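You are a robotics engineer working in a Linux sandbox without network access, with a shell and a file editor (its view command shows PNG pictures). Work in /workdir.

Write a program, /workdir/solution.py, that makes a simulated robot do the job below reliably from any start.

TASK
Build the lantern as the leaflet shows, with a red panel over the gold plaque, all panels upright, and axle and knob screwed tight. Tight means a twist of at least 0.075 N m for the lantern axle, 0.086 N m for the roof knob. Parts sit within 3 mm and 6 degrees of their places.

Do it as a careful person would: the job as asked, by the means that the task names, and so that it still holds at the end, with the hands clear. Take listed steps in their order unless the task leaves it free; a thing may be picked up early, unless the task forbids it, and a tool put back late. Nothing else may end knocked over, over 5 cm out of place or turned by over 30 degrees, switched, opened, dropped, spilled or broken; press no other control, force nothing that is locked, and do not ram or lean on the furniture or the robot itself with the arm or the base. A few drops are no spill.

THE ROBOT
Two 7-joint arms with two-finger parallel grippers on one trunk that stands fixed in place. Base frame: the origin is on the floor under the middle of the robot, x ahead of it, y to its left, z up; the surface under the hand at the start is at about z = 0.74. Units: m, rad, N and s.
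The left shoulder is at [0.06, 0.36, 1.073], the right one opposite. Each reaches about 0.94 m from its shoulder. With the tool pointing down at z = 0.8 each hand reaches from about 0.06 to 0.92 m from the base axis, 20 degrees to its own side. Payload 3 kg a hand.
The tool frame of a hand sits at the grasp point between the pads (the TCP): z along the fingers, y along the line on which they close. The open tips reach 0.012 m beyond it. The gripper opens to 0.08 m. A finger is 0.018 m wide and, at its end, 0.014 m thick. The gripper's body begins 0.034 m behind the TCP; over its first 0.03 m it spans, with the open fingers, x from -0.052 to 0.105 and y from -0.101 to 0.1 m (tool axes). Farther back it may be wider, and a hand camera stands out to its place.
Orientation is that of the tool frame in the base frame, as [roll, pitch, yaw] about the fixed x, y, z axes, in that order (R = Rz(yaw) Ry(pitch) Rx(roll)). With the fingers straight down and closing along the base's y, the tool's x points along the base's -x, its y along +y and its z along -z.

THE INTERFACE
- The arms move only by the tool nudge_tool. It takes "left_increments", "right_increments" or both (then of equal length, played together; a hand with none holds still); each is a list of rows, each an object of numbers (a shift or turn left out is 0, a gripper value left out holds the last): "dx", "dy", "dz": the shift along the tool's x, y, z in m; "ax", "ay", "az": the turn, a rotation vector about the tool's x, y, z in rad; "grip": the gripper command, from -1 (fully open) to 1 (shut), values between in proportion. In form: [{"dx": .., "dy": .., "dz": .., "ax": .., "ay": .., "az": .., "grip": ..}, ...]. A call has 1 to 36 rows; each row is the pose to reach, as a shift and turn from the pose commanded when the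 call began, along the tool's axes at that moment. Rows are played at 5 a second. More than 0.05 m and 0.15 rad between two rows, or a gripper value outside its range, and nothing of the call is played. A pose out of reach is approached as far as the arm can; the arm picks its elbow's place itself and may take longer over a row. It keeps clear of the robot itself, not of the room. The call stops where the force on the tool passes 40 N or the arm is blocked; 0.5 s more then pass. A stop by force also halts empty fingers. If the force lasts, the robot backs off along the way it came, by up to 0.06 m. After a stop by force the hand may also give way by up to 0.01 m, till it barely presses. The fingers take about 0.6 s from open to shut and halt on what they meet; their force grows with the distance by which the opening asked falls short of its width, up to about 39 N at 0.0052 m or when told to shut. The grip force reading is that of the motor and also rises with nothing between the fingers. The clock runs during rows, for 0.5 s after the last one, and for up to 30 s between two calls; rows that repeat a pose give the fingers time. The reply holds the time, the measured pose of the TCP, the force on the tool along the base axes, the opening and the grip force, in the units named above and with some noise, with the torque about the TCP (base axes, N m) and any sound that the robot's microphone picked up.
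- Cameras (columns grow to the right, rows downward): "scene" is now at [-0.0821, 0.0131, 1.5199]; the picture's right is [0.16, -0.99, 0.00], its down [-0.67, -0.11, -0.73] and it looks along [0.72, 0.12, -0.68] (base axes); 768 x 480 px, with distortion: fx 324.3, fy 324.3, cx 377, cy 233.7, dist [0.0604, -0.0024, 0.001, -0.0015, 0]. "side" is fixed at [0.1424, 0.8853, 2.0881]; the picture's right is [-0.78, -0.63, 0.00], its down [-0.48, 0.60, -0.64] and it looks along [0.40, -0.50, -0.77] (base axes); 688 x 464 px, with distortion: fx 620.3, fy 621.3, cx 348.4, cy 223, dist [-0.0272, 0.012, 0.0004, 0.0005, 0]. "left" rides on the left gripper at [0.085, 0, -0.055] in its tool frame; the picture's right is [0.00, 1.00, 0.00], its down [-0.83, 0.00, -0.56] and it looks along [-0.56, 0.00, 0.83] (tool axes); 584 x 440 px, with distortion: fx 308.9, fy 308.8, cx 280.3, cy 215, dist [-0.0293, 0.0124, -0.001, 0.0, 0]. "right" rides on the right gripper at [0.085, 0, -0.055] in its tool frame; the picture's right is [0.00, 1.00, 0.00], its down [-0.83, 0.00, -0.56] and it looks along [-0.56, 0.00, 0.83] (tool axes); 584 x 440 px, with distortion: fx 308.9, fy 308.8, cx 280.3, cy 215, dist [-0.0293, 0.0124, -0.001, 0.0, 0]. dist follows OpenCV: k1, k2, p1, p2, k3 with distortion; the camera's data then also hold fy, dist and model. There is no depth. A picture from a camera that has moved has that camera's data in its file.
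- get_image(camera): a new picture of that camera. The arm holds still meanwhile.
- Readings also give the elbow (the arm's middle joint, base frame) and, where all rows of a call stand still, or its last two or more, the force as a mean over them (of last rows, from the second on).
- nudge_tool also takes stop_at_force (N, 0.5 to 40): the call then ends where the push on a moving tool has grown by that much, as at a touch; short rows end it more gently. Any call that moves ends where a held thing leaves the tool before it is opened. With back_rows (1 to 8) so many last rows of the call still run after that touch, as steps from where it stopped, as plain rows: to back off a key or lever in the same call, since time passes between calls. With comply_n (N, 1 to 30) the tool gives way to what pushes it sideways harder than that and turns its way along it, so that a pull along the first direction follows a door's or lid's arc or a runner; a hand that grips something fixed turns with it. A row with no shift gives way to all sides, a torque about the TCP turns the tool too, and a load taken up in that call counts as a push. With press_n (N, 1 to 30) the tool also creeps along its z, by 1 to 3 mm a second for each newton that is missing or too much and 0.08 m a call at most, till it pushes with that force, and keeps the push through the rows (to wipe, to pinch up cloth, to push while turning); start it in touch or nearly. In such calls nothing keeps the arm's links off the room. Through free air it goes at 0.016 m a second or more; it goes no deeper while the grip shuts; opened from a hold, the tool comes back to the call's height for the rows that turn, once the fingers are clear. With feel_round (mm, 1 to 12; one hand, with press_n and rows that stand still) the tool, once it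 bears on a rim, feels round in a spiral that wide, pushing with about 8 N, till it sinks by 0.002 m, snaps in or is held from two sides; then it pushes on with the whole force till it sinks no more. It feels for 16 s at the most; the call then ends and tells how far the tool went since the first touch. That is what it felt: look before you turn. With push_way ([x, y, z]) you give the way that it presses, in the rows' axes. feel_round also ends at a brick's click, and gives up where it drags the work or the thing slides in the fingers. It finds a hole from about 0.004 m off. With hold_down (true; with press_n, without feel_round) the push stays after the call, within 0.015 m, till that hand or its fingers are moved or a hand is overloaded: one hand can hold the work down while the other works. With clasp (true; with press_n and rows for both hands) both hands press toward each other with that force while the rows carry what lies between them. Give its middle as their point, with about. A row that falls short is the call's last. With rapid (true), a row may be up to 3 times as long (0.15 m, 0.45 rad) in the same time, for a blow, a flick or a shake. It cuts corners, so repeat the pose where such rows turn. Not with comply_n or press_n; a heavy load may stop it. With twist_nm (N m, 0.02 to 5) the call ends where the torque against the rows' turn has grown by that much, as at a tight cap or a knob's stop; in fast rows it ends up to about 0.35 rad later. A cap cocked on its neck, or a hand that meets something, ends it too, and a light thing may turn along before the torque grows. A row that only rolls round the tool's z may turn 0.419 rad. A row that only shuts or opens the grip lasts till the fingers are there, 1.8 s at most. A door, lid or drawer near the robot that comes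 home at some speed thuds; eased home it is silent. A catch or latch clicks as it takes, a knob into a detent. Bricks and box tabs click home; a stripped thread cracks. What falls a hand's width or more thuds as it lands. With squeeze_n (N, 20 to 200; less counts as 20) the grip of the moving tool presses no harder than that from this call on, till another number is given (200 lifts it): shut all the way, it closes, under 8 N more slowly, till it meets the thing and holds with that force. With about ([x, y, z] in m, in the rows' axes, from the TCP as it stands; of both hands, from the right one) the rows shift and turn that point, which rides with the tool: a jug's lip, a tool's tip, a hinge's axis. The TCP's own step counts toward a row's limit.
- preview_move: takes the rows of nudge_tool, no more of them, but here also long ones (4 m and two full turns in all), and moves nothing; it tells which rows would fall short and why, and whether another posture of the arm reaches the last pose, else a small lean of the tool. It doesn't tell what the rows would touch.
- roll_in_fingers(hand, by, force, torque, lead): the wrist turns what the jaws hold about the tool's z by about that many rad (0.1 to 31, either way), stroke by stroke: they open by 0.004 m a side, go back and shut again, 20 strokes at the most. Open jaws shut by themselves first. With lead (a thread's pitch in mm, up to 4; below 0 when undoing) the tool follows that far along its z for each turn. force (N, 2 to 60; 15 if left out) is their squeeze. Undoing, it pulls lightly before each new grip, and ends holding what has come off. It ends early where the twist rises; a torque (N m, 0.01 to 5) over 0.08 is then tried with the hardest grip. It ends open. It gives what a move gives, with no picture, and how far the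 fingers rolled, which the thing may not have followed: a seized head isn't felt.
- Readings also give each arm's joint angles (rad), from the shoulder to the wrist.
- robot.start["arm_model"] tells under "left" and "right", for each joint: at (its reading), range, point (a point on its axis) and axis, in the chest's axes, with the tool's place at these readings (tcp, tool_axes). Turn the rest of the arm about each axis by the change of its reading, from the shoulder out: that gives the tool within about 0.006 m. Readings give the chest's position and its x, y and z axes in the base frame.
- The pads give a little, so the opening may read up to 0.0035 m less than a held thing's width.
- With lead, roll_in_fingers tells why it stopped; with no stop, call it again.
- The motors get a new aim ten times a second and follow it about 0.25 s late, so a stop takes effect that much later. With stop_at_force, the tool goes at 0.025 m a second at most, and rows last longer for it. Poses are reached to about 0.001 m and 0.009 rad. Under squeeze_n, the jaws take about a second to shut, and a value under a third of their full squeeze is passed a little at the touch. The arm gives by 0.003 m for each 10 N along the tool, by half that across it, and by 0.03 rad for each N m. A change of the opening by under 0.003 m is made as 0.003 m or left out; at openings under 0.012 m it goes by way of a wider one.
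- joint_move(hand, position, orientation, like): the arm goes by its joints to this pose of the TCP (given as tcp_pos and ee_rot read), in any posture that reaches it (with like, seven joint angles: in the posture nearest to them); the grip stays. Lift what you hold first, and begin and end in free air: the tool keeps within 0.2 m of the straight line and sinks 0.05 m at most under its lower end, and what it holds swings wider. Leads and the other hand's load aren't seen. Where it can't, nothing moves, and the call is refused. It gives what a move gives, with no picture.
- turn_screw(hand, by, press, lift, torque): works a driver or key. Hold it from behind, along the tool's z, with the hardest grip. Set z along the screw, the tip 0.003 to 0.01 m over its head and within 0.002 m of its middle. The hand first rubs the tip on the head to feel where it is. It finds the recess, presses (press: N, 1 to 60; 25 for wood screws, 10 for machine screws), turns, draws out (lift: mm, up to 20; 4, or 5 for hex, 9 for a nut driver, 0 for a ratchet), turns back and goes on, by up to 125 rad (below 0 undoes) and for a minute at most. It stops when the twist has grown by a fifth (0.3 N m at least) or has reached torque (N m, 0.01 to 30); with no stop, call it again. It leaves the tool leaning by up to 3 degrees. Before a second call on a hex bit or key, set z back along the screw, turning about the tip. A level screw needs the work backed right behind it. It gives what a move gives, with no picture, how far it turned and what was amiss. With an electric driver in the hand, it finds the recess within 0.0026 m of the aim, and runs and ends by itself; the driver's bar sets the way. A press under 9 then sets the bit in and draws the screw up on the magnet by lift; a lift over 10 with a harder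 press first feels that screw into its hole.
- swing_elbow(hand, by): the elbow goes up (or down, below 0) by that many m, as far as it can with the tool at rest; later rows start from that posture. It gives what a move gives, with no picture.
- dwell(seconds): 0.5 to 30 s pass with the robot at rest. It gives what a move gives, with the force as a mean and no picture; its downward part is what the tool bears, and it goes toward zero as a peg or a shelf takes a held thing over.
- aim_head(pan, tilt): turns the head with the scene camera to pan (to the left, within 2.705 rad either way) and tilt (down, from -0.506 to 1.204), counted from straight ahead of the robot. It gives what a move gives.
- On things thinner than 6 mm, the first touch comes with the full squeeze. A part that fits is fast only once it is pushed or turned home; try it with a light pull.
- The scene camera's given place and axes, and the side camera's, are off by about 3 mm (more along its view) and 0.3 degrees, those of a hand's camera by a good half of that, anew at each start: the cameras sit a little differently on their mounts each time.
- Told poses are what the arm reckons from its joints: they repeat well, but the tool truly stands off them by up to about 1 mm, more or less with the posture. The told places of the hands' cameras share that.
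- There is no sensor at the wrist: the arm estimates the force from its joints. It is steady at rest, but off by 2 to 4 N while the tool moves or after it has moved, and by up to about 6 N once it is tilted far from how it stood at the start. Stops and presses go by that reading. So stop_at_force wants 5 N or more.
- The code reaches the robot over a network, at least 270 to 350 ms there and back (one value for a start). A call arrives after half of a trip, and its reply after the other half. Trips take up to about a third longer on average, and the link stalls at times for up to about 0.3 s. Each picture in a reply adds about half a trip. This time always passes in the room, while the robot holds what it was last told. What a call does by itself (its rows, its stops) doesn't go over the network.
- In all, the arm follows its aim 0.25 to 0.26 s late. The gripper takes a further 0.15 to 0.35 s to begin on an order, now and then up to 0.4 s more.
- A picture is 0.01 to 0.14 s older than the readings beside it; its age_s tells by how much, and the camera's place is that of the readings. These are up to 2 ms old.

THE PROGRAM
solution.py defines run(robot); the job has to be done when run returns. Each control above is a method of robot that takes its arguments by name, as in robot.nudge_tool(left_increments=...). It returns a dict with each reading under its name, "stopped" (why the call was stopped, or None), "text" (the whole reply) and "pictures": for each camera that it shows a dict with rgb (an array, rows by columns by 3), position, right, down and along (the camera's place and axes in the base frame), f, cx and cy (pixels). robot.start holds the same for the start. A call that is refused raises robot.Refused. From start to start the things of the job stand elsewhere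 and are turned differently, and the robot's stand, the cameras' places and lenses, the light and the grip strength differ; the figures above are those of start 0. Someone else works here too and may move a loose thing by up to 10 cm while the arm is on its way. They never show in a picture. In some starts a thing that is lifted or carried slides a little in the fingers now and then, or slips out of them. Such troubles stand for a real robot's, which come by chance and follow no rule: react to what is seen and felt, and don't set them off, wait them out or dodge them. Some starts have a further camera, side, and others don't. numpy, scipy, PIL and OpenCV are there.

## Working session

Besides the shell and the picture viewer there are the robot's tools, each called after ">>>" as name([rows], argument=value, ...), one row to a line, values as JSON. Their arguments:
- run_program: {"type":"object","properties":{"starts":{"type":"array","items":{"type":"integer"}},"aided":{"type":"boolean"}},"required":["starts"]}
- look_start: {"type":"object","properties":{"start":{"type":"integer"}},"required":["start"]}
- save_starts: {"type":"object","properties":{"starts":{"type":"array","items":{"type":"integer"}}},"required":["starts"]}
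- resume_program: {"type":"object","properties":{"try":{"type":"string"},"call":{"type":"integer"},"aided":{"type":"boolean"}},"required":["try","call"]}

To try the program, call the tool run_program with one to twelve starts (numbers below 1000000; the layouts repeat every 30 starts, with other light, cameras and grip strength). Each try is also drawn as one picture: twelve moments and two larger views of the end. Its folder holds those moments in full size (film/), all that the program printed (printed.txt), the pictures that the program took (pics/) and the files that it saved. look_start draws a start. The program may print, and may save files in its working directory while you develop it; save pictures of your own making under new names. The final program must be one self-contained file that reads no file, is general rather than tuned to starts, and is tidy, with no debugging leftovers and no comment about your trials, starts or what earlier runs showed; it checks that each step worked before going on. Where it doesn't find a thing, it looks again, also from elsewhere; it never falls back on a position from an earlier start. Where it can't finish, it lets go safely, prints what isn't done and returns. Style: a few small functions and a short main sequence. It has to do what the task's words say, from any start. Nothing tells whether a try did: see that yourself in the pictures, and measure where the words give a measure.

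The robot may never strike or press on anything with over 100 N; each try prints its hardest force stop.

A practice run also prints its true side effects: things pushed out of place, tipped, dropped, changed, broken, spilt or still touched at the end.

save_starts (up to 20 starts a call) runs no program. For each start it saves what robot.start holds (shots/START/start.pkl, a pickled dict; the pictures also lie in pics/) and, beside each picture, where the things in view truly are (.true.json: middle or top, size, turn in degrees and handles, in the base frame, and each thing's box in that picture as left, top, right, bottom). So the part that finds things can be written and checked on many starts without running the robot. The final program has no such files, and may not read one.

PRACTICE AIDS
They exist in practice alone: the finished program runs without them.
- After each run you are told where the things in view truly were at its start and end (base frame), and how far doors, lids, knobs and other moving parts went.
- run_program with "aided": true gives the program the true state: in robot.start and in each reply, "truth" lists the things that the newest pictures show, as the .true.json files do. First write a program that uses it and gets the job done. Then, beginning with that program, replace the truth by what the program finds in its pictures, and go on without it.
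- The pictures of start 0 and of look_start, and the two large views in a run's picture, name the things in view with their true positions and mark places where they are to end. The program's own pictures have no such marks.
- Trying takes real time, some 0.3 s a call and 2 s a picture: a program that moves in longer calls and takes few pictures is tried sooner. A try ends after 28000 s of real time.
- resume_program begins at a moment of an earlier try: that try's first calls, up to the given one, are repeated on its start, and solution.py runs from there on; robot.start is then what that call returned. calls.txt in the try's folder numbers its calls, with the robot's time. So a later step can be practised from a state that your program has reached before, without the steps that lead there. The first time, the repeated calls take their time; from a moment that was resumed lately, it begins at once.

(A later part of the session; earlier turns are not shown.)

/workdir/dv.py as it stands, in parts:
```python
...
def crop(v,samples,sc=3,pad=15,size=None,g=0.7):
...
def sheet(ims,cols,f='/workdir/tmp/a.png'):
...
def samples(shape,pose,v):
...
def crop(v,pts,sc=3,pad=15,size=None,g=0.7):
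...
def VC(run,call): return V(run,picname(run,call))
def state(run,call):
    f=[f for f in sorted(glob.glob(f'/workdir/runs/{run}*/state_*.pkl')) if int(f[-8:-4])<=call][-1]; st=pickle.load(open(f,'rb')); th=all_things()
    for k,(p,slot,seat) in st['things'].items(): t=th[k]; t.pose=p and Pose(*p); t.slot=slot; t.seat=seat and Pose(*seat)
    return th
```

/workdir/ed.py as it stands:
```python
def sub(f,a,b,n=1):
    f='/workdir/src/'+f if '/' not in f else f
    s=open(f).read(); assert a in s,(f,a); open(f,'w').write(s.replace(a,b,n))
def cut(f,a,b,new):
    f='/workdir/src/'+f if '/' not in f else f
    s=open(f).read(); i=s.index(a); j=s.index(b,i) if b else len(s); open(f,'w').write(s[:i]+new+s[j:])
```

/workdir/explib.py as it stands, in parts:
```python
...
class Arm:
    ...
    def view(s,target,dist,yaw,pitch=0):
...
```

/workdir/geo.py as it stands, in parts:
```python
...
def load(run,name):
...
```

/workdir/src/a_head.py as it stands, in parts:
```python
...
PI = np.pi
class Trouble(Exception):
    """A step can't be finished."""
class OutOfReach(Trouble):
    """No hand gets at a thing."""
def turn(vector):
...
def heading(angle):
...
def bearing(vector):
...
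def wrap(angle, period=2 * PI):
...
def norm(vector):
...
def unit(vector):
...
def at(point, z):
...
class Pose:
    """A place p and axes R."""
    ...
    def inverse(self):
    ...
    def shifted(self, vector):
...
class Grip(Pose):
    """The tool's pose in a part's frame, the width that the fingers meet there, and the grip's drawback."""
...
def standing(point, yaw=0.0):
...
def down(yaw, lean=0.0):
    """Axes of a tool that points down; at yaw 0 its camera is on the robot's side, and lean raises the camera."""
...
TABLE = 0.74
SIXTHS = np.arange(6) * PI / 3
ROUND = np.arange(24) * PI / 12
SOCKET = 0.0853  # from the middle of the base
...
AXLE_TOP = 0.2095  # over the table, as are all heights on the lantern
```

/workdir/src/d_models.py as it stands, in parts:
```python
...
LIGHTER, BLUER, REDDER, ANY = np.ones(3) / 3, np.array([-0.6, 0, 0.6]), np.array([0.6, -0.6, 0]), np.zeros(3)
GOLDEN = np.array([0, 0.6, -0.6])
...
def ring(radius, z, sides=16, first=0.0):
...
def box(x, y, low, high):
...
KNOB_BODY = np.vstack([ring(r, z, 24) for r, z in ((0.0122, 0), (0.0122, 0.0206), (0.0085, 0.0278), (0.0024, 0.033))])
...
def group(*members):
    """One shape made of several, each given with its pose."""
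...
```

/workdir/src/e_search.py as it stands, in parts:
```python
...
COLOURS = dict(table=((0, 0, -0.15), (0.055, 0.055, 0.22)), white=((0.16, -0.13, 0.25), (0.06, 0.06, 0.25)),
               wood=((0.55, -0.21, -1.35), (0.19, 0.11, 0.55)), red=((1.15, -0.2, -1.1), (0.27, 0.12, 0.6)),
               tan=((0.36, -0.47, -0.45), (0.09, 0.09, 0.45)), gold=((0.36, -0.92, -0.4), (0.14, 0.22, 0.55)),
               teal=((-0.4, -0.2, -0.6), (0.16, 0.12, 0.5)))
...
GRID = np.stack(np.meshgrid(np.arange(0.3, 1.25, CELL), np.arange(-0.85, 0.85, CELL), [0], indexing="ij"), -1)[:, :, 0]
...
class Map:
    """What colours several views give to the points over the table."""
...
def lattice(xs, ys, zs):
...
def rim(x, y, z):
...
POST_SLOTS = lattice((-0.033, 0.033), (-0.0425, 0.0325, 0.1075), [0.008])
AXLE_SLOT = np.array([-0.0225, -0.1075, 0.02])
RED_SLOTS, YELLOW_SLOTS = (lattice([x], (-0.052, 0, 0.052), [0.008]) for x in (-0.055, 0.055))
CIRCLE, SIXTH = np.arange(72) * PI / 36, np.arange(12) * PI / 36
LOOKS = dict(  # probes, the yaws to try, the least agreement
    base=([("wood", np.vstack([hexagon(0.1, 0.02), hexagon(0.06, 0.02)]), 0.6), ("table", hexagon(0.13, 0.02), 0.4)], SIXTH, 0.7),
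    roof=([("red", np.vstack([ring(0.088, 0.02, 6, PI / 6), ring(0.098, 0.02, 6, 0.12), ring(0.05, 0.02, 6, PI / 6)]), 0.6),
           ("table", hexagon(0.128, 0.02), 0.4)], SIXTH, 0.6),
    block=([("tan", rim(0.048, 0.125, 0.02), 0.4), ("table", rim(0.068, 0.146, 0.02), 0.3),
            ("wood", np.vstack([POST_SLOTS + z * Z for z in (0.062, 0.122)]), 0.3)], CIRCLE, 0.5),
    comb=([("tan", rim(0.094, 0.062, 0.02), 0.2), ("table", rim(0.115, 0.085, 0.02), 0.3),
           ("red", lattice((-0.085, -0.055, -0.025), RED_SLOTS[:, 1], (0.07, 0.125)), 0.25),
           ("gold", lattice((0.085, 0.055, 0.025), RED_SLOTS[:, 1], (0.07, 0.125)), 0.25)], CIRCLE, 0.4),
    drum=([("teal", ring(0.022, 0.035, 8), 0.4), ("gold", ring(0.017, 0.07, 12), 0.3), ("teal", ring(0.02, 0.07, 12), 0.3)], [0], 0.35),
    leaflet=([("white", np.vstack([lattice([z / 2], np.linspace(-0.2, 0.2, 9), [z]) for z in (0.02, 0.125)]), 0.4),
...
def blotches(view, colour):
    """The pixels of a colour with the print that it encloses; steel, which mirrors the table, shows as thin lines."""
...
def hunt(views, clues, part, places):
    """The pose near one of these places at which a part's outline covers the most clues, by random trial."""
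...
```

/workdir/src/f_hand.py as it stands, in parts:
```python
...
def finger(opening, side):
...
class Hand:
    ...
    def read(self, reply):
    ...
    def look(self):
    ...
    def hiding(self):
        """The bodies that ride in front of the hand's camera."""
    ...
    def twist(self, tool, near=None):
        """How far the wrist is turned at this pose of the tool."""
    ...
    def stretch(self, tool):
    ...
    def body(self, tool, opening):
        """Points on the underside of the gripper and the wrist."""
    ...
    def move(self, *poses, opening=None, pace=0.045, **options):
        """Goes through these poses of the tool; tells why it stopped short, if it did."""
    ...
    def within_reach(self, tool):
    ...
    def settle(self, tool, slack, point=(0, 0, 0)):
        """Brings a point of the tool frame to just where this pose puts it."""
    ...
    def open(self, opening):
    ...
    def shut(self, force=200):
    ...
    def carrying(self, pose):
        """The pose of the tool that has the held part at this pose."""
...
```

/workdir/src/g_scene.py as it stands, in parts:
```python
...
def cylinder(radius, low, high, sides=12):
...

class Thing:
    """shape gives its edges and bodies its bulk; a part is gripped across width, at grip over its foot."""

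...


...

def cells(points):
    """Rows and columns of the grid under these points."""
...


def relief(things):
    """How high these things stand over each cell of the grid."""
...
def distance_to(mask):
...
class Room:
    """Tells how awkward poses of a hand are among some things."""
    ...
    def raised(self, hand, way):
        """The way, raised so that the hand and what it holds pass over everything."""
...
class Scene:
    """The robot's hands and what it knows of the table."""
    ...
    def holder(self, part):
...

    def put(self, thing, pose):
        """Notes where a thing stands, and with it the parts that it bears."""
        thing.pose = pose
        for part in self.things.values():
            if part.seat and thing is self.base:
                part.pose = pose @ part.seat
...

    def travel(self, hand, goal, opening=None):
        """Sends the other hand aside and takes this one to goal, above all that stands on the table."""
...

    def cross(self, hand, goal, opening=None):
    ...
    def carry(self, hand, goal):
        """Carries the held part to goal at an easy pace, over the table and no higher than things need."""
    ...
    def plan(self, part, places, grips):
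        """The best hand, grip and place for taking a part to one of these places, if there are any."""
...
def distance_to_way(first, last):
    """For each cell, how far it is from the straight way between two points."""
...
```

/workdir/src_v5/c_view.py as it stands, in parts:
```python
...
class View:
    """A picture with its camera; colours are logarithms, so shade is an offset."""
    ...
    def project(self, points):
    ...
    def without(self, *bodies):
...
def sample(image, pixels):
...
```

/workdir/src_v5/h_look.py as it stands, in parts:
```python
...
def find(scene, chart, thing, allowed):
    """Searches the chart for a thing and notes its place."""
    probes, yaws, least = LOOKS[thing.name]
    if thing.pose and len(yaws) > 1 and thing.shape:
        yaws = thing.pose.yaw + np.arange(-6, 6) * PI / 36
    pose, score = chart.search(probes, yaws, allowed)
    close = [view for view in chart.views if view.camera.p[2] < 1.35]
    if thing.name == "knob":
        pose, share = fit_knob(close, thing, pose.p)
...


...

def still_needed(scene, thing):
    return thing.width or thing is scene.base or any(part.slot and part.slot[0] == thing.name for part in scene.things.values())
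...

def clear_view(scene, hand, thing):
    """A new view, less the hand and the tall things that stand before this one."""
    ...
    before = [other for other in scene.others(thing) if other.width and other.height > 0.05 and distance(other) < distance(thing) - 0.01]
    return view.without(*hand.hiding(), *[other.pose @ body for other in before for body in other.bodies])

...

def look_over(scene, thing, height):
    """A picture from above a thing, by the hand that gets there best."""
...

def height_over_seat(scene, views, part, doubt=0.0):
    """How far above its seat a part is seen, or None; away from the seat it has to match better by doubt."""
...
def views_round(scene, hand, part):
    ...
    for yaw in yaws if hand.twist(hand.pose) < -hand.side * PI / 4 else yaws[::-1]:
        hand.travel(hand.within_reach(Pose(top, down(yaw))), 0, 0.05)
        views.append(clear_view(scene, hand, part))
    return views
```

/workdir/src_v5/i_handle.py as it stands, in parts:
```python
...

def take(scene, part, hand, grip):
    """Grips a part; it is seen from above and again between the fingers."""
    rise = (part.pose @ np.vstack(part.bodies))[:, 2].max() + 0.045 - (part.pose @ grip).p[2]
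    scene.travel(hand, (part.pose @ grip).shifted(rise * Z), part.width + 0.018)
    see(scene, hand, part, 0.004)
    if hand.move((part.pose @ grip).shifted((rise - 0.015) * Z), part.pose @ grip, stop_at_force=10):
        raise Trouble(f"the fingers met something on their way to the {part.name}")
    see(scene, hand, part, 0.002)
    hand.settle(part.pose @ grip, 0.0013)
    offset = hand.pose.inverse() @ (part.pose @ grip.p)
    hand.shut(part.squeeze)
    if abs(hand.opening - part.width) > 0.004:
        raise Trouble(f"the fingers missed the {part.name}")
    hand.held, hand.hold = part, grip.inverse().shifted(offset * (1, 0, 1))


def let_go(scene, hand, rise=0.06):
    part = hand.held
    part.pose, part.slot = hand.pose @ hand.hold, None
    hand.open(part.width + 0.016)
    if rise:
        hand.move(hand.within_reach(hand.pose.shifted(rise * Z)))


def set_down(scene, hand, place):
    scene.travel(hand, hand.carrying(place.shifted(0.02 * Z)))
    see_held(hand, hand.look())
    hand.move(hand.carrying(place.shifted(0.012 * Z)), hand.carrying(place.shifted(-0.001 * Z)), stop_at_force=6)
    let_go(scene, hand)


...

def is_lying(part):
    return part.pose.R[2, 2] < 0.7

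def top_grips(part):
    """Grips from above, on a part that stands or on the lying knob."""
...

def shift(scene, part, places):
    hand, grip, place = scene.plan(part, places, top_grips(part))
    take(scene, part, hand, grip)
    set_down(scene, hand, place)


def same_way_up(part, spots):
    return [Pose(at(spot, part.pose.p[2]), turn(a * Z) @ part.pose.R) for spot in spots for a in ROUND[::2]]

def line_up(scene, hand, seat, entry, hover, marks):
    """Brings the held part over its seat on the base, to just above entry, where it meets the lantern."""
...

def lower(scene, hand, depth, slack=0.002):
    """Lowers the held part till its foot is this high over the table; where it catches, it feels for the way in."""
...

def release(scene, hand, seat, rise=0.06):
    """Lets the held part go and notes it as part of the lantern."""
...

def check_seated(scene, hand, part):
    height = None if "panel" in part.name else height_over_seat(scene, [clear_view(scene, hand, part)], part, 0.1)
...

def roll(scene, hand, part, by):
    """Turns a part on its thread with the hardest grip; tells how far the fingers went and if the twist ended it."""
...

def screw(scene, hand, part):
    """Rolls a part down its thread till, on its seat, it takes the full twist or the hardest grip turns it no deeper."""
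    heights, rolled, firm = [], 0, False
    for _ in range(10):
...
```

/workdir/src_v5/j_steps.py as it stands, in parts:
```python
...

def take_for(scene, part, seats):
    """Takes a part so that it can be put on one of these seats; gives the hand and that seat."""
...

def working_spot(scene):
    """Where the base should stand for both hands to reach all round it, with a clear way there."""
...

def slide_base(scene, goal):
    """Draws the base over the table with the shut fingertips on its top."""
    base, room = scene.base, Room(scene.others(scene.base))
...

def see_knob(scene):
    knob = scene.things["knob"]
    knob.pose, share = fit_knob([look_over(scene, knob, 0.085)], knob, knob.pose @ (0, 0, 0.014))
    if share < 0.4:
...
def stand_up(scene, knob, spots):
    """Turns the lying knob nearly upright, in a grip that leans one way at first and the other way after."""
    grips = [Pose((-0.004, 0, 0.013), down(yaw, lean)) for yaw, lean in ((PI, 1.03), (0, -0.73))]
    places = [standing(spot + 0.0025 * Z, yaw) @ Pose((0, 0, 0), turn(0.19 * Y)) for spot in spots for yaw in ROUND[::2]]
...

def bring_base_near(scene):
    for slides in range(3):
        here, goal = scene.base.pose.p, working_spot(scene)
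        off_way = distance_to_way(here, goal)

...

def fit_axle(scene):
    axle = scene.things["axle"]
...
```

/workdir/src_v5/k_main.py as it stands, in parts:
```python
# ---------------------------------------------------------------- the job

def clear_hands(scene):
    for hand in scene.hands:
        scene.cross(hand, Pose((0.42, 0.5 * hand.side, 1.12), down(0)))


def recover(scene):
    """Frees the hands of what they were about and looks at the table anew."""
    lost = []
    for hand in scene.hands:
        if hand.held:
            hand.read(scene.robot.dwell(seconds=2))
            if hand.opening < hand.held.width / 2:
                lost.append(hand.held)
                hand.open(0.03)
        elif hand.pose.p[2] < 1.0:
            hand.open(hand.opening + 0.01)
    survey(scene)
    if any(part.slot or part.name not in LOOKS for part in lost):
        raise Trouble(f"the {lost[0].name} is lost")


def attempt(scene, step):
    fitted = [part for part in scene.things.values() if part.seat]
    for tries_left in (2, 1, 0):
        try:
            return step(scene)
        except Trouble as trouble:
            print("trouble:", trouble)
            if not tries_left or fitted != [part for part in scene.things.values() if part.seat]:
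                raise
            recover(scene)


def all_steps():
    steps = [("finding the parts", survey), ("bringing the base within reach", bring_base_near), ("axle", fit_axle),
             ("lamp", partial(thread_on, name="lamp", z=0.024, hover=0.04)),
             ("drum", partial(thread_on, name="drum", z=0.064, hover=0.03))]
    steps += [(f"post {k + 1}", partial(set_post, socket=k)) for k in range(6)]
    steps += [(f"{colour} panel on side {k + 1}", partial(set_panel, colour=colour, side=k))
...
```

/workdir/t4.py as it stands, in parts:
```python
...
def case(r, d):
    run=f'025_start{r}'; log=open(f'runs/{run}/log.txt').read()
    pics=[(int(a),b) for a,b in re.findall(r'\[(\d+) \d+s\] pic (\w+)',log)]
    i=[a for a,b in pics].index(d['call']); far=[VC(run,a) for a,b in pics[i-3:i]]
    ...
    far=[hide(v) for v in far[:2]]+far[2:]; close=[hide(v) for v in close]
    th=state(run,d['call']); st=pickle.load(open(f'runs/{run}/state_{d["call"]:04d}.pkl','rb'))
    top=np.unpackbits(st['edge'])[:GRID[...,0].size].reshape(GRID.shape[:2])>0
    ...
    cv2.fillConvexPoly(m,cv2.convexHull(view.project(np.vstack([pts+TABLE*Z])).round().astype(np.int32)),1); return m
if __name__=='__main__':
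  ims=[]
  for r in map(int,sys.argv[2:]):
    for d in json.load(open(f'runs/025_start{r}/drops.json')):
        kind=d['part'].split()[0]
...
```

```bash
cd /workdir && python - <<'E'
from ed import *
sub('e_search.py','''    block=([("tan", rim(0.048, 0.125, 0.02), 0.4), ("table", rim(0.068, 0.146, 0.02), 0.3),
            ("wood", np.vstack([POST_SLOTS + z * Z for z in (0.062, 0.122)]), 0.3)], CIRCLE, 0.5),
    comb=([("tan", rim(0.094, 0.062, 0.02), 0.2), ("table", rim(0.115, 0.085, 0.02), 0.3),
           ("red", lattice((-0.085, -0.055, -0.025), RED_SLOTS[:, 1], (0.07, 0.125)), 0.25),
           ("gold", lattice((0.085, 0.055, 0.025), RED_SLOTS[:, 1], (0.07, 0.125)), 0.25)], CIRCLE, 0.4),
''','''    block=([("tan", rim(0.048, 0.125, 0.02), 0.4), ("table", rim(0.068, 0.146, 0.02), 0.3)], CIRCLE, 0.5),
    comb=([("tan", rim(0.094, 0.062, 0.02), 0.2), ("table", rim(0.115, 0.085, 0.02), 0.3)], CIRCLE, 0.4),
''')
sub('e_search.py','# probes, the yaws to try, the least agreement','# probes, the yaws to try, the least agreement; the parts in a rack add their probes')
cut('g_scene.py','class Thing','def cells','''def across(width, heights, yaws=CIRCLE, out=0.0):
    """Grips across a part, with the camera toward its foot; the deeper and the nearer to the first height, the better."""
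    return [Grip(at((out + back) * heading(yaw + PI), z), axes, width, 400 * back + 20 * (heights[0] - z))
            for yaw in yaws for axes in [down(yaw, -PI / 2)] for z in heights for back in (0, 0.003, 0.006, 0.0095)]


class Thing:
    """shape gives its edges and bodies its bulk; a part is gripped across width, at grip over its foot."""

    def __init__(self, name, colour, shape, bodies, width=0, grip=0, yaws=ROUND, leans=(0,), **more):
        self.name, self.colour, self.shape, self.bodies, self.width = name, colour, shape, bodies, width
        self.grips = [Grip((0, 0, grip + 0.003 * bool(lean)), down(yaw, lean), width) for lean in leans for yaw in yaws]
        self.points = np.vstack([np.linspace(body[:, None], body[::2], 7).reshape(-1, 3) for body in bodies])
        self.height = self.points[:, 2].max()
        self.middle = self.height / 2 * Z
        self.pose = self.slot = self.seat = None  # in the room, in its rack, and on the base once it is there
        self.play = 0.003, 0.003, 0.05  # how far it may lean and turn where it stands
        self.squeeze, self.threaded, self.fallen = 200, False, False
        self.lying_grips = []
        self.rolls = [0]  # the turns about its axis that show other edges in the same outline
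        self.top_mark = None  # a colour and points that show it only with the right end up
        vars(self).update(more)


def all_things():
    knob_grips = [Grip((-0.004, 0, 0.013), down(yaw, level + lean), 0.025)
                  for yaw, level in ((PI, PI / 2), (0, -PI / 2)) for lean in (0, -0.4, 0.4, 0.7)]
    things = [
        Thing("base", "wood", base_shape, [cylinder(0.112, 0, 0.022, 6)]),
        Thing("block", "tan", block_shape, [box(0.056, 0.134, 0, 0.02)]),
        Thing("comb", "tan", comb_shape, [box(0.1, 0.069, 0, 0.024)]),
        Thing("leaflet", "white", None, [box(0.03, 0.21, 0, z) + z / 2 * X for z in (0.06, 0.14, 0.22, 0.32)]),
        Thing("roof", "red", roof_shape, [cylinder(0.112, 0, 0.02, 6), cylinder(0.08, 0, 0.035, 6), cylinder(0.015, 0, 0.055)],
              0.029, 0.049, leans=(0, 0.35, 0.55, 0.72)),
        Thing("drum", "teal", drum_shape, [cylinder(0.029, 0, 0.073)], 0.055, 0.06, leans=(0, 0.4), squeeze=20,
              lying_grips=across(0.055, [0.02]), top_mark=("gold", ring(0.017, 0.073))),
        Thing("lamp", "white", lamp_shape, [cylinder(0.027, 0, 0.022)], 0.054, 0.0145, leans=(0, 0.4), squeeze=20),
        Thing("knob", "gold", knob_shape, [KNOB_BODY], 0.025, 0.016, threaded=True, lying_grips=knob_grips),
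        Thing("axle", "steel", axle_shape, [cylinder(0.007, 0, 0.041), cylinder(0.004, 0, 0.1875)], 0.0075, 0.168,
              slot=("block", AXLE_SLOT), threaded=True, lying_grips=across(0.0135, [0.028]))]
    post_grips = across(0.0235, (0.07, 0.05, 0.03, 0.015))
    things += [Thing(f"post {k + 1}", "wood", post_shape, [cylinder(0.012, 0, 0.139)], 0.0235, 0.127, SIXTHS + PI / 6,
                     slot=("block", slot), lying_grips=post_grips, rolls=SIXTHS / 3) for k, slot in enumerate(POST_SLOTS)]
    panel_grips = across(0.075, (0.06, 0.04, 0.02), (PI / 2, -PI / 2)) + across(0.005, (0.06, 0.04, 0.02), (0, PI), 0.026)
    for name, colour, slots, contrast in (("red", "red", RED_SLOTS, -REDDER), ("yellow", "gold", YELLOW_SLOTS, -GOLDEN)):
        things += [Thing(f"{name} panel {k + 1}", colour, partial(panel_shape, contrast=contrast), [box(0.0375, 0.0025, 0, 0.123)],
                         0.005, 0.113, (0, PI), slot=("comb", slot), play=(0.035, 0.003, 0.05), lying_grips=panel_grips,
                         top_mark=(colour, lattice(np.linspace(-0.024, 0.024, 9), [0], [0.111]))) for k, slot in enumerate(slots)]
    return {thing.name: thing for thing in things}


''')
sub('g_scene.py','''    def put(self, thing, pose):''','''    def riders(self, rack):
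        return [part for part in self.things.values() if part.slot and part.slot[0] == rack.name]

    def nearest_hand(self, part):
        return min(self.hands, key=lambda hand: norm(hand.pose.p - part.pose.p))

    def put(self, thing, pose):''')
cut('g_scene.py','''        for part in self.things.values():
            if part.seat and thing''','    def travel','''        for part in self.riders(thing):
            part.pose = pose @ Pose(part.slot[1])
        for part in self.things.values() if thing is self.base else ():
            part.pose = pose @ part.seat if part.seat else part.pose

''')
# ---- looking
sub('h_look.py','''    probes, yaws, least = LOOKS[thing.name]
''','''    probes, yaws, least = LOOKS[thing.name]
    riders, weight = [part for part in scene.riders(thing) if part.colour in COLOURS], 1 - sum(probe[2] for probe in probes)
    for part in riders:
        points = lattice(0.8 * part.points[:, 0].max() * np.array([-1, 0, 1]), [0], (0.062, 0.118))
        probes = probes + [(part.colour, part.slot[1] + points, weight / len(riders))]
''')
cut('h_look.py','def still_needed','def clear_view','''def survey(scene, all_round=False):
    """Finds all that stands on the table; for what it misses it looks again from elsewhere. Gives the hands' views."""
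    views = []
    for spots in LOOKOUTS:
        for hand, spot in sorted(zip(scene.hands, spots), key=lambda move: abs(move[0].pose.p[1]) - abs(move[1][1])):
            scene.cross(hand, hand.within_reach(Pose((*spot, 1.12), down(0, 0.35))), None if hand.held else 0.08)
        views += [hand.look().without(*hand.hiding()) for hand in scene.hands]
        if all_round and spots != LOOKOUTS[-1]:
            continue
        chart = Map(views + [View(scene.robot.get_image(camera="scene")["pictures"]["scene"])])
        find_table(scene, chart)
        missing, found = [], []
        for thing in map(scene.things.get, LOOKS):
            if thing.seat or thing.fallen or scene.holder(thing):
                continue
            needed = thing.width or thing is scene.base or scene.riders(thing)
            if not find(scene, chart, thing, (scene.table_edge > 0) & (relief(found) == 0)) and needed:
                missing.append(thing.name)
            elif thing.pose:
                found.append(thing)
        if "base" not in missing and not any(part.seat for part in scene.parts("post")):
            find_plaque(scene, chart)
        if not missing and scene.plaque_known:
            return views
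    raise Trouble("can't find the " + " or the ".join(missing or ["plaque"]))


''')
sub('h_look.py','''    return view.without(*hand.hiding(), *[other''','''    before += [other for other in scene.hands if other.held is thing]
    return view.without(*hand.hiding(), *[other''')
cut('h_look.py','def look_over','def height_over_seat','''def look_over(scene, thing, stands, count=1):
    """Views of a thing from above and from different sides; stands are the camera's distances and leans, the best first."""
    room, views = Room(scene.others()), []
    options = [(room.cost(hand, tool, 0.08) + 2 * rank, hand, yaw, tool)
               for rank, (distance, lean) in enumerate(stands) for hand in scene.hands for yaw in ROUND
               for tool in [Pose(thing.pose @ thing.middle, down(yaw, lean)) @ Pose(-(hand.mount @ (distance * Z)))]]
    options = sorted((option for option in options if option[0] < np.inf), key=lambda option: option[0])
    if not options:
        raise OutOfReach(f"no hand gets over the {thing.name}")
    while options and len(views) < count:
        _, hand, yaw, tool = min(options, key=lambda option: option[0] + 2 * bool(views and option[1] is not hand))
        scene.travel(hand, tool, 0.08)
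        views.append(hand.look().without(*hand.hiding()))
        options = [option for option in options if abs(wrap(option[2] - yaw)) > 1.4]
    return views


def clues_to(scene, view, part):
    """For each pixel: 1 where the part's colour shows unexplained, -1 where the part isn't, 0 where it may be hidden."""
    def beside(things):
        return cv2.erode(view.without(*[thing.pose @ body for thing in things for body in thing.bodies]).free, np.ones((7, 7)))
    others = scene.others(part)
    alike = [thing for thing in others if thing.width or thing.height > 0.05 or part.colour in (thing.colour, "steel")]
    on_table = 1 - view.without(GRID[scene.table_edge > 0] + TABLE * Z).free
    return np.where(blotches(view, part.colour), beside(alike) * on_table, -beside([thing for thing in others if thing.height > 0.05]))


def fit_any_way(views, part, poses, flips=(0, PI)):
    """Fits a part near one of these poses, with either end up and any way round; gives its pose and the share."""
    chart, spread = Map(views), (0.003, 0.003, 0.003, 0.04, 0.04, 0.04)

    def merit(result):
        mark = chart.share(part.top_mark[0], (result[0] @ part.top_mark[1])[None]).mean() if part.top_mark else 0
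        return result[1] + 0.5 * mark + 0.05 * result[0].R[2, 2]
    ways = [pose @ Pose(part.middle, turn(flip * Y) @ turn(roll * Z)) @ Pose(-part.middle)
            for pose in poses for flip in flips for roll in part.rolls]
    spread = spread[:5] + (0.15 if len(part.rolls) > 1 else 0.04,)
    return max((best_fit(views, part.shape, way, spread, way @ Pose(part.middle)) for way in ways), key=merit)


def locate(scene, part, far_views):
    """Finds a part however it has fallen: roughly in the far views or where it was last, then closely from above."""
    guesses, part.fallen = [part.pose], True
    if far_views:
        clues = [clues_to(scene, view, part) for view in far_views]
        votes = sum(sample(clue.clip(0), view.project(GRID + (TABLE + 0.02) * Z)) for view, clue in zip(far_views, clues))
        votes = cv2.blur(votes, (3, 3)) * (scene.table_edge > 0)
        guesses.insert(0, hunt(far_views, clues, part, GRID[votes >= 0.4 * votes.max()]))
    for part.pose in guesses:
        views = look_over(scene, part, ((0.22, 0.2), (0.3, 0.2), (0.25, -0.25), (0.35, -0.25)), 3)
        outline_at = hunt(views, [clues_to(scene, view, part) for view in views], part, (part.pose @ part.middle)[None])
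        pose, share = fit_any_way(views, part, [outline_at, part.pose])
        if share > 0.35:
            part.pose, part.slot, part.play = pose, None, (0.02, 0.02, 0.05)
            return
    raise Trouble(f"the {part.name} can't be found")


''')
sub('h_look.py','''        hand.travel(hand.within_reach(Pose(top, down(yaw))), 0, 0.05)
''','''        scene.travel(hand, hand.within_reach(Pose(top, down(yaw))), 0.05)
''')
# ---- handling
cut('i_handle.py','def take(','def set_down','''def take(scene, part, hand, grip):
    """Grips a part; it is seen from above and again between the fingers."""
    scene.busy = part
    rise = (part.pose @ np.vstack(part.bodies))[:, 2].max() + 0.045 - (part.pose @ grip).p[2]
    scene.travel(hand, (part.pose @ grip).shifted(rise * Z), grip.opening)
    see(scene, hand, part, 0.004)
    hand.move((part.pose @ grip).shifted((rise - 0.015) * Z), part.pose @ grip, stop_at_force=10)
    if norm(hand.pose.p - part.pose @ grip.p) > 0.004:
        raise Trouble(f"the fingers met something on their way to the {part.name}")
    see(scene, hand, part, 0.002)
    hand.settle(part.pose @ grip, 0.0013)
    offset = hand.pose.inverse() @ (part.pose @ grip.p)
    hand.shut(part.squeeze if grip.width < 0.07 else 20)
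    if abs(hand.opening - grip.width) > 0.004:
        raise Trouble(f"the fingers missed the {part.name}")
    hand.held, hand.grip, hand.hold = part, grip, grip.inverse().shifted(offset * (1, 0, 1))


def let_go(hand):
    part = hand.held
    part.pose, part.slot, part.fallen = hand.pose @ hand.hold, None, False
    hand.open(hand.grip.opening - 0.002)
    hand.move(hand.within_reach(hand.pose.shifted(0.07 * Z)))


''')
sub('i_handle.py','    let_go(scene, hand)\n','    let_go(hand)\n')
cut('i_handle.py','def top_grips','def same_way_up','''def shift(scene, part, places):
    hand, grip, place = scene.plan(part, places, part.lying_grips if is_lying(part) else part.grips)
    take(scene, part, hand, grip)
    set_down(scene, hand, place)


''')
sub('i_handle.py','def line_up(','''def drag(scene, thing, points, way):
    """Draws a thing this way over the table, with the shut fingertips on one of these points of its top."""
    room = Room(scene.others(thing))

    def cost(hand, tool):
        poses = [tool.shifted(part * way) for part in (0, 0.5, 1)]
        return sum(room.cost(hand, pose, 0) for pose in poses) + 3 * abs(hand.twist(poses[0]) - hand.twist(poses[2]))
    options = [(hand, Pose(point + (0.012 * np.cos(lean) + 0.009 * np.sin(lean)) * Z, down(yaw, lean)))
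               for point in points for hand in scene.hands for yaw in ROUND for lean in (0, 0.3, 0.55)]
    hand, touch = min(options, key=lambda option: cost(*option))
    if cost(hand, touch) == np.inf:
        raise OutOfReach(f"no hand gets at the {thing.name}")
    scene.travel(hand, touch.shifted(0.015 * Z), 0)
    if not hand.move(touch.shifted(-0.008 * Z), stop_at_force=6):
        raise Trouble(f"the fingers missed the {thing.name}")
    pressed = Pose(at(touch.p, hand.pose.p[2] - (0.002 if thing.width else 0.004)), touch.R)
    hand.move(pressed, pressed.shifted(way), touch.shifted(way + 0.004 * Z), touch.shifted(way + 0.03 * Z), pace=0.014)
    scene.put(thing, thing.pose.shifted(way))


def draw_free(scene, part):
    """Draws a lying part away from what keeps the fingers off it."""
    gap = distance_to(relief(scene.others(part)) > 0) - distance_to(relief(scene.others(part)) == 0)
    reach = np.min([norm(GRID[..., :2] - hand.shoulder[:2]) for hand in scene.hands], 0)
    ease = np.minimum(gap, scene.table_edge).clip(None, 0.04) - 0.5 * (reach - 0.72).clip(0)
    way = max(0.05 * heading(ROUND), key=lambda way: sum(ease[cells(part.pose @ part.points + k * way)].mean() for k in (0.3, 0.6, 1)))
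    drag(scene, part, [part.pose @ (k * part.middle) + part.width / 2 * Z for k in (1, 0.6, 1.4)], way)
    locate(scene, part, [])


def hand_over(scene, giver):
    """Holds a part that is gripped across upright before the robot, where the other hand takes it by its top."""
    part, taker = giver.held, next(hand for hand in scene.hands if hand is not giver)
    offer = Pose((0.6, 0.08 * giver.side, 0.98), down(-giver.side * PI / 2, -PI / 2))
    scene.travel(giver, Room(scene.others()).raised(giver, [offer])[0])
    part.pose, room = giver.pose @ giver.hold, Room([giver])

    def best_grip():
        return min(part.grips, key=lambda grip: room.cost(taker, part.pose @ grip, grip.opening))
    scene.travel(taker, (part.pose @ best_grip()).shifted(0.06 * Z), best_grip().opening)
    part.pose, _ = fit_any_way([clear_view(scene, taker, part)], part, [part.pose], flips=[0])
    take(scene, part, taker, best_grip())
    giver.open(giver.grip.opening)
    giver.move(giver.pose @ Pose(-0.08 * Z))
    scene.carry(taker, taker.pose.shifted(-0.08 * giver.side * Y))


def take_for(scene, part, places):
    """Gets a part by its top into a hand that can take it to one of these places; gives the hand and that place."""
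    for drags_left in (3, 2, 1, 0):
        try:
            if not scene.holder(part):
                hand, grip, _ = scene.plan(part, [], part.lying_grips) if is_lying(part) else scene.plan(part, places, part.grips)
                take(scene, part, hand, grip)
        except OutOfReach:
            if not (drags_left and is_lying(part)):
                raise
            draw_free(scene, part)
    if scene.holder(part).grip not in part.grips:
        hand_over(scene, scene.holder(part))
    hand, room = scene.holder(part), Room(scene.others())

    def cost(place):
        tool = hand.carrying(place)
        return room.cost(hand, tool, hand.grip.opening) + 0.15 * abs(hand.twist(tool) - hand.twist(hand.pose))
    return hand, min(places, key=cost)


def line_up(''')
sub('i_handle.py','def lower(scene, hand, depth, slack=0.002):','def lower(hand, depth, slack=0.0025):')
cut('i_handle.py','def release(','def check_seated','')
sub('i_handle.py','def roll(','''def mount(scene, part, seats, marks, entry, hover, depth):
    """Brings a part to one of its seats: lined up by the marks at hover over entry, and let go at depth."""
    if part.seat:
        return
    hand, place = take_for(scene, part, [scene.base.pose @ Pose(at(seat.p, depth), seat.R) for seat in seats])
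    seat = min(seats, key=lambda seat: abs(wrap((scene.base.pose @ seat).yaw - place.yaw)))
    line_up(scene, hand, seat, entry, hover, marks)
    lower(hand, depth)
    let_go(hand)
    part.seat, part.pose = seat, scene.base.pose @ seat
    if not part.threaded:
        check_seated(scene, hand, part)


def roll(''')
sub('i_handle.py','''def screw(scene, hand, part):''','''def screw(scene, part):''')
sub('i_handle.py','''    heights, rolled, firm = [], 0, False''','''    hand, heights, rolled, firm = scene.nearest_hand(part), [], 0, False''')
# ---- steps
cut('j_steps.py','def take_for','def working_spot','')
cut('j_steps.py','def slide_base','def see_knob','')
sub('j_steps.py','fit_knob([look_over(scene, knob, 0.085)], knob, knob.pose @ (0, 0, 0.014))','fit_knob(look_over(scene, knob, [(0.16, 0.4), (0.25, 0.2)]), knob, knob.pose @ (0, 0, 0.014))')
sub('j_steps.py','''    knob = scene.things["knob"]
    knob.pose, share''','''    knob = scene.busy = scene.things["knob"]
    knob.pose, share''')
sub('j_steps.py','[Pose((-0.004, 0, 0.013), down(yaw, lean)) for','[Grip((-0.004, 0, 0.013), down(yaw, lean), knob.width) for')
sub('j_steps.py','        slide_base(scene, goal)\n','''        scene.busy = None
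        drag(scene, scene.base, [at(here + 0.05 * unit(goal - here), TABLE + 0.022)], at(goal - here, 0))
''')
cut('j_steps.py','def fit_axle',None,'''def fit_axle(scene, axle):
    mount(scene, axle, on_axis(0.022), base_shape, entry=0.038, hover=0.012, depth=0.024)
    screw(scene, axle)
    scene.plaque_known = False  # the base may have turned with the axle


def thread_on(scene, part, z, hover):
    """Threads a part on the axle as far as the gripper can go, and lets it slide home."""
    marks = group((base_shape, Pose((0, 0, 0))), (partial(tip_shape, low=0.06), Pose(0.022 * Z)))
    mount(scene, part, on_axis(z), marks, AXLE_TOP, hover, depth=AXLE_TOP - 0.026 - part.grips[0].p[2])


def set_post(scene, post, socket):
    seats = [standing(at(SOCKET * heading(SIXTHS[socket]), 0.01), SIXTHS[socket] + a) for a in SIXTHS[::2]]
    mount(scene, post, seats, base_shape, entry=0.022, hover=0.012, depth=0.01)


def set_panel(scene, panel, side):
    angle = SIXTHS[side] + PI / 6
    middle = at(SOCKET * 0.866 * heading(angle), 0.023)
    posts = [(post_shape, post.seat) for post in scene.parts("post") if norm((post.seat.p - middle)[:2]) < 0.05]
    mount(scene, panel, [standing(middle, angle + a) for a in (PI / 2, -PI / 2)], group((base_shape, Pose((0, 0, 0))), *posts),
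          entry=0.149, hover=0.02, depth=AXLE_TOP - 0.027 - 0.113)


def put_roof(scene, roof):
    """The roof hides the lantern, so the hand that will bring it looks there first."""
    seats = on_axis(0.1395, SIXTHS)
    if not roof.seat and not scene.holder(roof):
        hand, grip, place = scene.plan(roof, [scene.base.pose @ seat for seat in seats], roof.grips)
        scene.travel(hand, (place @ grip).shifted(0.06 * Z), 0.05)
        marks = group((partial(tip_shape, low=0.12), Pose(0.022 * Z)), *[(post_shape, post.seat) for post in scene.parts("post")])
        see_lantern(scene, hand, hand.look(), marks, AXLE_TOP * Z)
        take(scene, roof, hand, grip)
    mount(scene, roof, seats, None, AXLE_TOP, hover=0.015, depth=0.1395)


def screw_knob(scene, knob):
    if not knob.seat and not scene.holder(knob):
        ready_knob(scene, 0.05 + distance_to_way(scene.base.pose.p, scene.base.pose.p))
    marks = group((roof_shape, scene.things["roof"].seat), (partial(tip_shape, low=0.174), Pose(0.022 * Z)))
    mount(scene, knob, on_axis(0.194), marks, AXLE_TOP, hover=0.025, depth=0.202)
    screw(scene, knob)


''')
open('/workdir/src/k_main.py','w').write('''# ---------------------------------------------------------------- the job

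def free_hands(scene):
    """Notes what has slipped out of the fingers, and takes the empty hands off whatever they were about."""
    for hand in scene.hands:
        if hand.held:
            hand.read(scene.robot.dwell(seconds=2))
        if not hand.held or hand.opening < hand.grip.width / 2:
            hand.open(hand.opening + 0.015)
            hand.move(hand.within_reach(hand.pose.shifted(0.05 * Z)))
            scene.cross(hand, hand.aside)
            hand.ease()


def recover(scene):
    """Looks at the table anew and finds the part that was being handled, which may be on its seat after all."""
    free_hands(scene)
    part = scene.busy
    if not part or scene.holder(part):
        return survey(scene)
    seat, part.seat, part.fallen = part.seat, None, True
    locate(scene, part, survey(scene, all_round=True))
    if seat and norm(part.pose @ part.middle - scene.base.pose @ seat @ part.middle) < (0.015 if part.threaded else 0.004):
        part.seat, part.pose = seat, scene.base.pose @ seat


def attempt(scene, kind, step):
    """Does a step, with the nearest free part of this kind if it takes one; after trouble it looks and tries again."""
    parts = [part for part in scene.parts(kind) if not part.seat] if kind else []
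    parts = sorted(parts, key=lambda part: part.pose.p[0])[:1]
    scene.busy = parts[0] if parts else None
    for tries in range(TRIES):
        try:
            if tries:
                recover(scene)
            return step(scene, *parts)
        except Trouble as trouble:
            print("trouble:", trouble)
    raise Trouble(f"no success in {TRIES} tries")


def finish(scene):
    """Lays down what is still in a hand and takes the hands clear."""
    for hand in scene.hands:
        for spot in free_spots(scene, hand.held, True)[:12] if hand.held else ():
            tool = Pose(spot + 0.22 * Z, down(bearing(spot - hand.shoulder)))
            if hand.held and hand.stretch(tool.shifted(-0.2 * Z)) < 0.71:
                scene.travel(hand, tool)
                hand.move(tool.shifted(-0.21 * Z), stop_at_force=6)
                let_go(hand)
        scene.cross(hand, hand.aside)


TRIES = 6
STEPS = [("finding the parts", None, survey), ("bringing the base within reach", None, bring_base_near),
         ("axle", "axle", fit_axle), ("finding the plaque", None, survey),
         ("lamp", "lamp", partial(thread_on, z=0.024, hover=0.04)), ("drum", "drum", partial(thread_on, z=0.064, hover=0.03)),
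         *[(f"post in socket {k + 1}", "post", partial(set_post, socket=k)) for k in range(6)],
         *[(f"red panel on side {k + 1}", "red", partial(set_panel, side=k)) for k in (0, 2, 4)],
         *[(f"yellow panel on side {k + 1}", "yellow", partial(set_panel, side=k)) for k in (1, 3, 5)],
         ("roof", "roof", put_roof), ("knob", "knob", screw_knob)]


def run(robot):
    scene = Scene(robot)
    for done, (name, kind, step) in enumerate(STEPS):
        try:
            attempt(scene, kind, step)
        except (Trouble, robot.Refused) as trouble:
            print(f"Stopped: {trouble}. Not done:", ", ".join(name for name, _, _ in STEPS[done:]))
            break
        print("done:", name)
    try:
        finish(scene)
    except (Trouble, robot.Refused) as trouble:
        print("The hands aren't clear:", trouble)
''')
E
python build.py; cat t_mock.py
```

```text
1422 lines
# kinematic mock: catches python errors and counts rows
src=open('t_plan.py').read().split("def P(")[0]; exec(src)
import inspect
class Mock:
    class Refused(Exception): pass
    def __init__(s,n):
        s.start=pickle.load(open(f'shots/{n}/start.pkl','rb')); s.r=dict(s.start); s.t=0; s.n=0; s.pics=0
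        s.mount={h:s.pose(h).inverse()@View(s.start['pictures'][h]).camera for h in('left','right')}
    def pose(s,h): return Pose(s.r[h+'_tcp_pos'],Rotation.from_euler('xyz',s.r[h+'_ee_rot']).as_matrix())
    def get_image(s,camera):
        p=dict(s.start['pictures'][camera]); s.pics+=1
        if camera in s.mount: c=s.pose(camera)@s.mount[camera]; p.update(position=c.p,right=c.R[:,0],down=c.R[:,1],along=c.R[:,2])
        return dict(s.r,pictures={camera:p})
    def nudge_tool(s,**k):
        h='left' if 'left_increments' in k else 'right'; rows=k[h+'_increments']; P0=last=s.pose(h); assert 1<=len(rows)<=36; s.n+=1
        H=[x for x in SC.hands if x.name==h][0]; w=H.wrist; dist=0
        for r in rows:
            P=P0@Pose([r.get(a,0) for a in('dx','dy','dz')],turn([r.get(a,0) for a in('ax','ay','az')]))
            assert norm(P.p-last.p)<=.05 and norm(rotvec(P.R@last.R.T))<=.15,(norm(P.p-last.p),norm(rotvec(P.R@last.R.T))); dist+=norm(P.p-last.p); last=P; w=H.twist(P,w)
            if abs(w+H.side*PI/4)>2.86: print('  wrist out',h,round(w,2),[f.function for f in inspect.stack()[2:6]])
            if H.stretch(P)>.7194: print('  stretched',h,P.p,[f.function for f in inspect.stack()[2:6]])
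            if 'grip' in r: s.r[h+'_opening']=(1-r['grip'])*.04
        s.t+=.9+(dist/.025 if 'stop_at_force' in k else len(rows)/5)
        st=inspect.stack()
        if st[3].function=='take' and st[2].function=='shut': s.r[h+'_opening']=st[3].frame.f_locals['part'].width
        s.r[h+'_tcp_pos']=P.p; s.r[h+'_ee_rot']=Rotation.from_matrix(P.R).as_euler('xyz'); s.r[h+'_joint angles']=[0]*6+[w*H.side]
        s.r['stopped']='changed by' if st[3].function=='slide_base' and 'stop_at_force' in k else None
        return dict(s.r)
    def roll_in_fingers(s,**k): s.t+=k['by']*4; return dict(s.r,**{'fingers rolled':k['by']})
def best_fit(views,shape,pose,*a,**k):
    fit(views,shape,pose,*a,reaches=(2,)); return pose,.8
def fit_knob(views,knob,middle): return (Pose(at(knob.pose.p,TABLE+.0122),knob.pose.R) if knob.pose.R[2,2]<.7 else standing(at(middle,TABLE))),.8
def survey(scene): pass
_S=Scene
for n in map(int,sys.argv[1:]):
    Scene=_S; SC=setup(n); m=Mock(n); SC.robot=m
    for h in SC.hands: h.robot=m
    Scene=lambda r:SC; _print=print
    import builtins
    def print(*a):
        if a[0]!='done:': builtins.print(*a)
    t=time.time(); run(m); print(n,'calls',m.n,'pics',m.pics,'sim time',round(m.t),'cpu',round(time.time()-t))
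```

```bash
cd /workdir && python - <<'E'
from ed import *
cut('k_main.py','def finish','TRIES = 6','''def finish(scene):
    for hand in scene.hands:
        lay_down(scene, hand)
        scene.cross(hand, hand.aside)


''')
sub('i_handle.py','def is_lying','''def lay_down(scene, hand):
    """Puts what a hand holds, if anything, on a free spot of the table."""
    for spot in free_spots(scene, hand.held, True) if hand.held else ():
        tool = Pose(spot + 0.01 * Z, down(bearing(spot - hand.shoulder)))
        if hand.stretch(tool) < 0.71:
            scene.travel(hand, tool.shifted((0.025 + hand.held.height) * Z))
            hand.move(tool, stop_at_force=6)
            return let_go(hand)


def is_lying''')
sub('j_steps.py','''    knob = scene.things["knob"]
    for _ in range(5):
''','''    knob = scene.things["knob"]
    for hand in scene.hands:
        lay_down(scene, hand)
    for _ in range(5):
''')
sub('j_steps.py','''    if not knob.seat and not scene.holder(knob):
''','''    if not knob.seat and not any(hand.held and hand.grip in knob.grips for hand in scene.hands):
''')
sub('j_steps.py','''def bring_base_near(scene):
''','''def bring_base_near(scene):
    for hand in scene.hands:
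        lay_down(scene, hand)
''')
# old pickles use 0-based names
s=open('dv.py').read()
s=s.replace("    for k,(p,slot,seat) in st['things'].items(): t=th[k];","    old='post 0' in st['things']\n    for k,(p,slot,seat) in st['things'].items(): t=th[NEW(k) if old else k];")
s+="def NEW(k): return k[:-1]+str(int(k[-1])+1) if k[-1].isdigit() else k\n"
open('dv.py','w').write(s)
E
cat > t5.py <<'E'
from dv import *
def case(r, d):
    run=f'025_start{r}'; log=open(f'runs/{run}/log.txt').read()
    pics=[(int(a),b) for a,b in re.findall(r'\[(\d+) \d+s\] pic (\w+)',log)]
    i=[a for a,b in pics].index(d['call']); far=[VC(run,a) for a,b in pics[i-3:i-1]]
    close=[VC(run,a) for a,b in pics[i+1:i+3]] if d['new'] else []
    hide=lambda v:v.without(*[v.tool@finger(.08,s) for s in (1,-1)])
    sc=Scene.__new__(Scene); sc.things=state(run,d['call']); sc.hands=[]; st=pickle.load(open(f'runs/{run}/state_{d["call"]:04d}.pkl','rb'))
    top=np.unpackbits(st['edge'])[:GRID[...,0].size].reshape(GRID.shape[:2])>0; sc.table_edge=distance_to(~top)+.01*top
    return sc,[hide(v) for v in far],[hide(v) for v in close]
def one(job):
    global look_over
    r,d=job; kind=d['part'].split()[0]
    sc,far,close=case(r,d); part=sc.things[NEW(d['part'])]; part.pose=None; t=time.time()
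    T=d['new'][0]; c0=np.array(T['centre']); part.pose=standing(at(c0,TABLE)); part.fallen=True
    out=hunt(close,[clues_to(sc,v,part) for v in close],part,c0[None]+.01)
    P,share=fit_any_way(close,part,[out]); c=P@part.middle
    flip=fit_any_way(close,part,[P@Pose(2*part.middle,turn(PI*Y))],flips=[0])[1]
    part.pose=P
    sc.hands=[Hand.__new__(Hand) for _ in (0,1)]
    for h,s in zip(sc.hands,(1,-1)): h.side=s; h.shoulder=np.array([.06,.36*s,1.073]); h.held=None; h.name='lr'[s<0]
    try: h,g,_=sc.plan(part,[],part.lying_grips if is_lying(part) else part.grips); pl=f'{h.name} {g.p} w{g.width} lean {np.arccos(-(P@g).R[2,2]):.2f}'
    except Trouble as e: pl='NO GRIP'
    txt=f"{r} {d['call']} {d['part']} share {share:.2f} flip {flip:.2f} tilt {np.degrees(np.arccos(P.R[2,2])):.0f}/{T.get('tilt')} err {((out@part.middle-c0)*1e3).round()} {((c-c0)*1e3).round(1)} {pl} {time.time()-t:.0f}s"
    ims=[]
    for v in close[:1]:
        pts=samples(part.shape,P,v); im=crop(v,np.vstack([pts,P@ring(.002,0,12)]),pad=25,size=320); ims.append(im)
    return txt,ims
if __name__=='__main__':
    import multiprocessing as mp
    jobs=[(r,d) for r in map(int,sys.argv[2:]) for d in json.load(open(f'runs/025_start{r}/drops.json')) if re.match(sys.argv[1],d['part']) and d['new'] and d['part'].split()[0] in d['new'][0]['name'] and (r,d['call']) not in ((66,19),(69,110),(66,38))]
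    res=mp.Pool(4).map(one,jobs)
    for t,_ in res: print(t)
    sheet([i for _,ims in res for i in ims],6)
E
nproc; OMP_NUM_THREADS=1 python t5.py 'post|red|yellow|drum|lamp' 60 61 62 63 65 66 68 69
```

```text
2
60 19 post 4 share 0.77 flip 0.69 tilt 0/0 err [2. 0. 2.] [ 0.8  0.6 -0.9] l [0.    0.    0.127] w0.0235 lean 0.01 11s
60 53 yellow panel 1 share 0.69 flip 0.69 tilt 8/6 err [ 5. -1. -7.] [ 2.1 -1.6 -7.6] NO GRIP 4s
60 90 post 1 share 0.74 flip 0.56 tilt 14/14 err [-1.  1. -8.] [-0.5  0.3 -1.2] l [0.    0.    0.127] w0.0235 lean 0.25 11s
60 109 lamp share 0.70 flip 0.48 tilt 10/0 err [-1.  2.  5.] [-0.5  1.4  3.2] l [0.     0.     0.0145] w0.054 lean 0.18 4s
61 19 post 3 share 0.66 flip 0.51 tilt 96/90 err [-2. -1. -5.] [-2.1  0.  -9.1] l [0.0082 0.0047 0.015 ] w0.0235 lean 0.23 12s
61 52 yellow panel 0 share 0.92 flip 0.95 tilt 90/90 err [-0. -0.  0.] [-0.2  0.4 -0.6] NO GRIP 4s
61 103 drum share 0.03 flip 0.14 tilt 1/90 err [-2. -3. 10.] [-0.   0.7 10.1] r [0.   0.   0.06] w0.055 lean 0.02 3s
62 19 post 4 share 0.73 flip 0.65 tilt 0/0 err [1. 1. 1.] [-0.3  0.3 -0.3] l [0.    0.    0.127] w0.0235 lean 0.01 11s
62 53 yellow panel 2 share 0.68 flip 0.67 tilt 5/6 err [ 1.  2. -4.] [ 0.7  1.5 -2. ] r [0.    0.    0.113] w0.005 lean 0.09 3s
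62 86 post 0 share 0.69 flip 0.58 tilt 96/104 err [ 1.  2. -8.] [ 1.  -0.4 -7. ] l [ 0.0073 -0.0061  0.07  ] w0.0235 lean 0.50 13s
63 19 post 0 share 0.75 flip 0.67 tilt 90/90 err [0. 2. 0.] [ 0.3 -2.1 -3.5] NO GRIP 14s
63 38 red panel 0 share 0.72 flip 0.77 tilt 91/90 err [-2. -0. -0.] [-1.  -0.4 -0.6] l [-0.026  0.     0.04 ] w0.005 lean 0.02 4s
63 57 yellow panel 1 share 0.89 flip 0.87 tilt 90/90 err [-0. -0.  0.] [-0.5 -0.8 -3.5] NO GRIP 4s
63 90 post 4 share 0.77 flip 0.54 tilt 90/90 err [-1.  3. -0.] [ 0.3 -1.5 -4.4] NO GRIP 13s
65 52 yellow panel 0 share 0.96 flip 0.98 tilt 90/90 err [-1. -1.  1.] [-1.1 -0.  -2.1] NO GRIP 5s
65 84 post 4 share 0.85 flip 0.62 tilt 89/90 err [-3. -3.  1.] [-0.6  0.2 -3.7] l [-0.0039  0.0046  0.07  ] w0.0235 lean 0.02 14s
65 102 drum share 0.30 flip 0.30 tilt 1/83 err [-2. -4.  5.] [-0.9 -2.7  4.9] l [0.   0.   0.06] w0.055 lean 0.02 4s
68 19 post 3 share 0.90 flip 0.60 tilt 91/90 err [ 1. -2.  0.] [-0.2 -0.1 -3.2] l [0.003  0.0003 0.03  ] w0.0235 lean 0.03 12s
68 39 red panel 0 share 0.86 flip 0.82 tilt 91/90 err [ 1.  0. -2.] [-0.3  0.  -0. ] NO GRIP 5s
68 59 yellow panel 1 share 0.94 flip 0.97 tilt 91/90 err [-0.  0.  1.] [ 0.3 -0.3  0.4] r [0.     0.0095 0.06  ] w0.075 lean 0.02 3s
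68 89 post 1 share 0.15 flip 0.11 tilt 106/75 err [ 36. -27.  73.] [ 39.8 -24.5  71.5] r [0.   0.   0.07] w0.0235 lean 0.28 11s
68 107 drum share 0.67 flip 0.68 tilt 90/90 err [6. 6. 2.] [ 1.5  1.3 -0.5] NO GRIP 3s
69 19 post 3 share 0.87 flip 0.55 tilt 96/97 err [-0. -1. -5.] [-0.7 -0.4 -4.3] l [-0.    0.    0.03] w0.0235 lean 0.11 12s
69 39 red panel 1 share 0.75 flip 0.82 tilt 72/6 err [ 46.  70. -43.] [ 46.2  70.8 -46.5] NO GRIP 2s
69 64 yellow panel 2 share 0.75 flip 0.72 tilt 6/6 err [-0. -1. -5.] [ 0.2 -3.5 -2.7] r [0.    0.    0.113] w0.005 lean 0.11 4s
```

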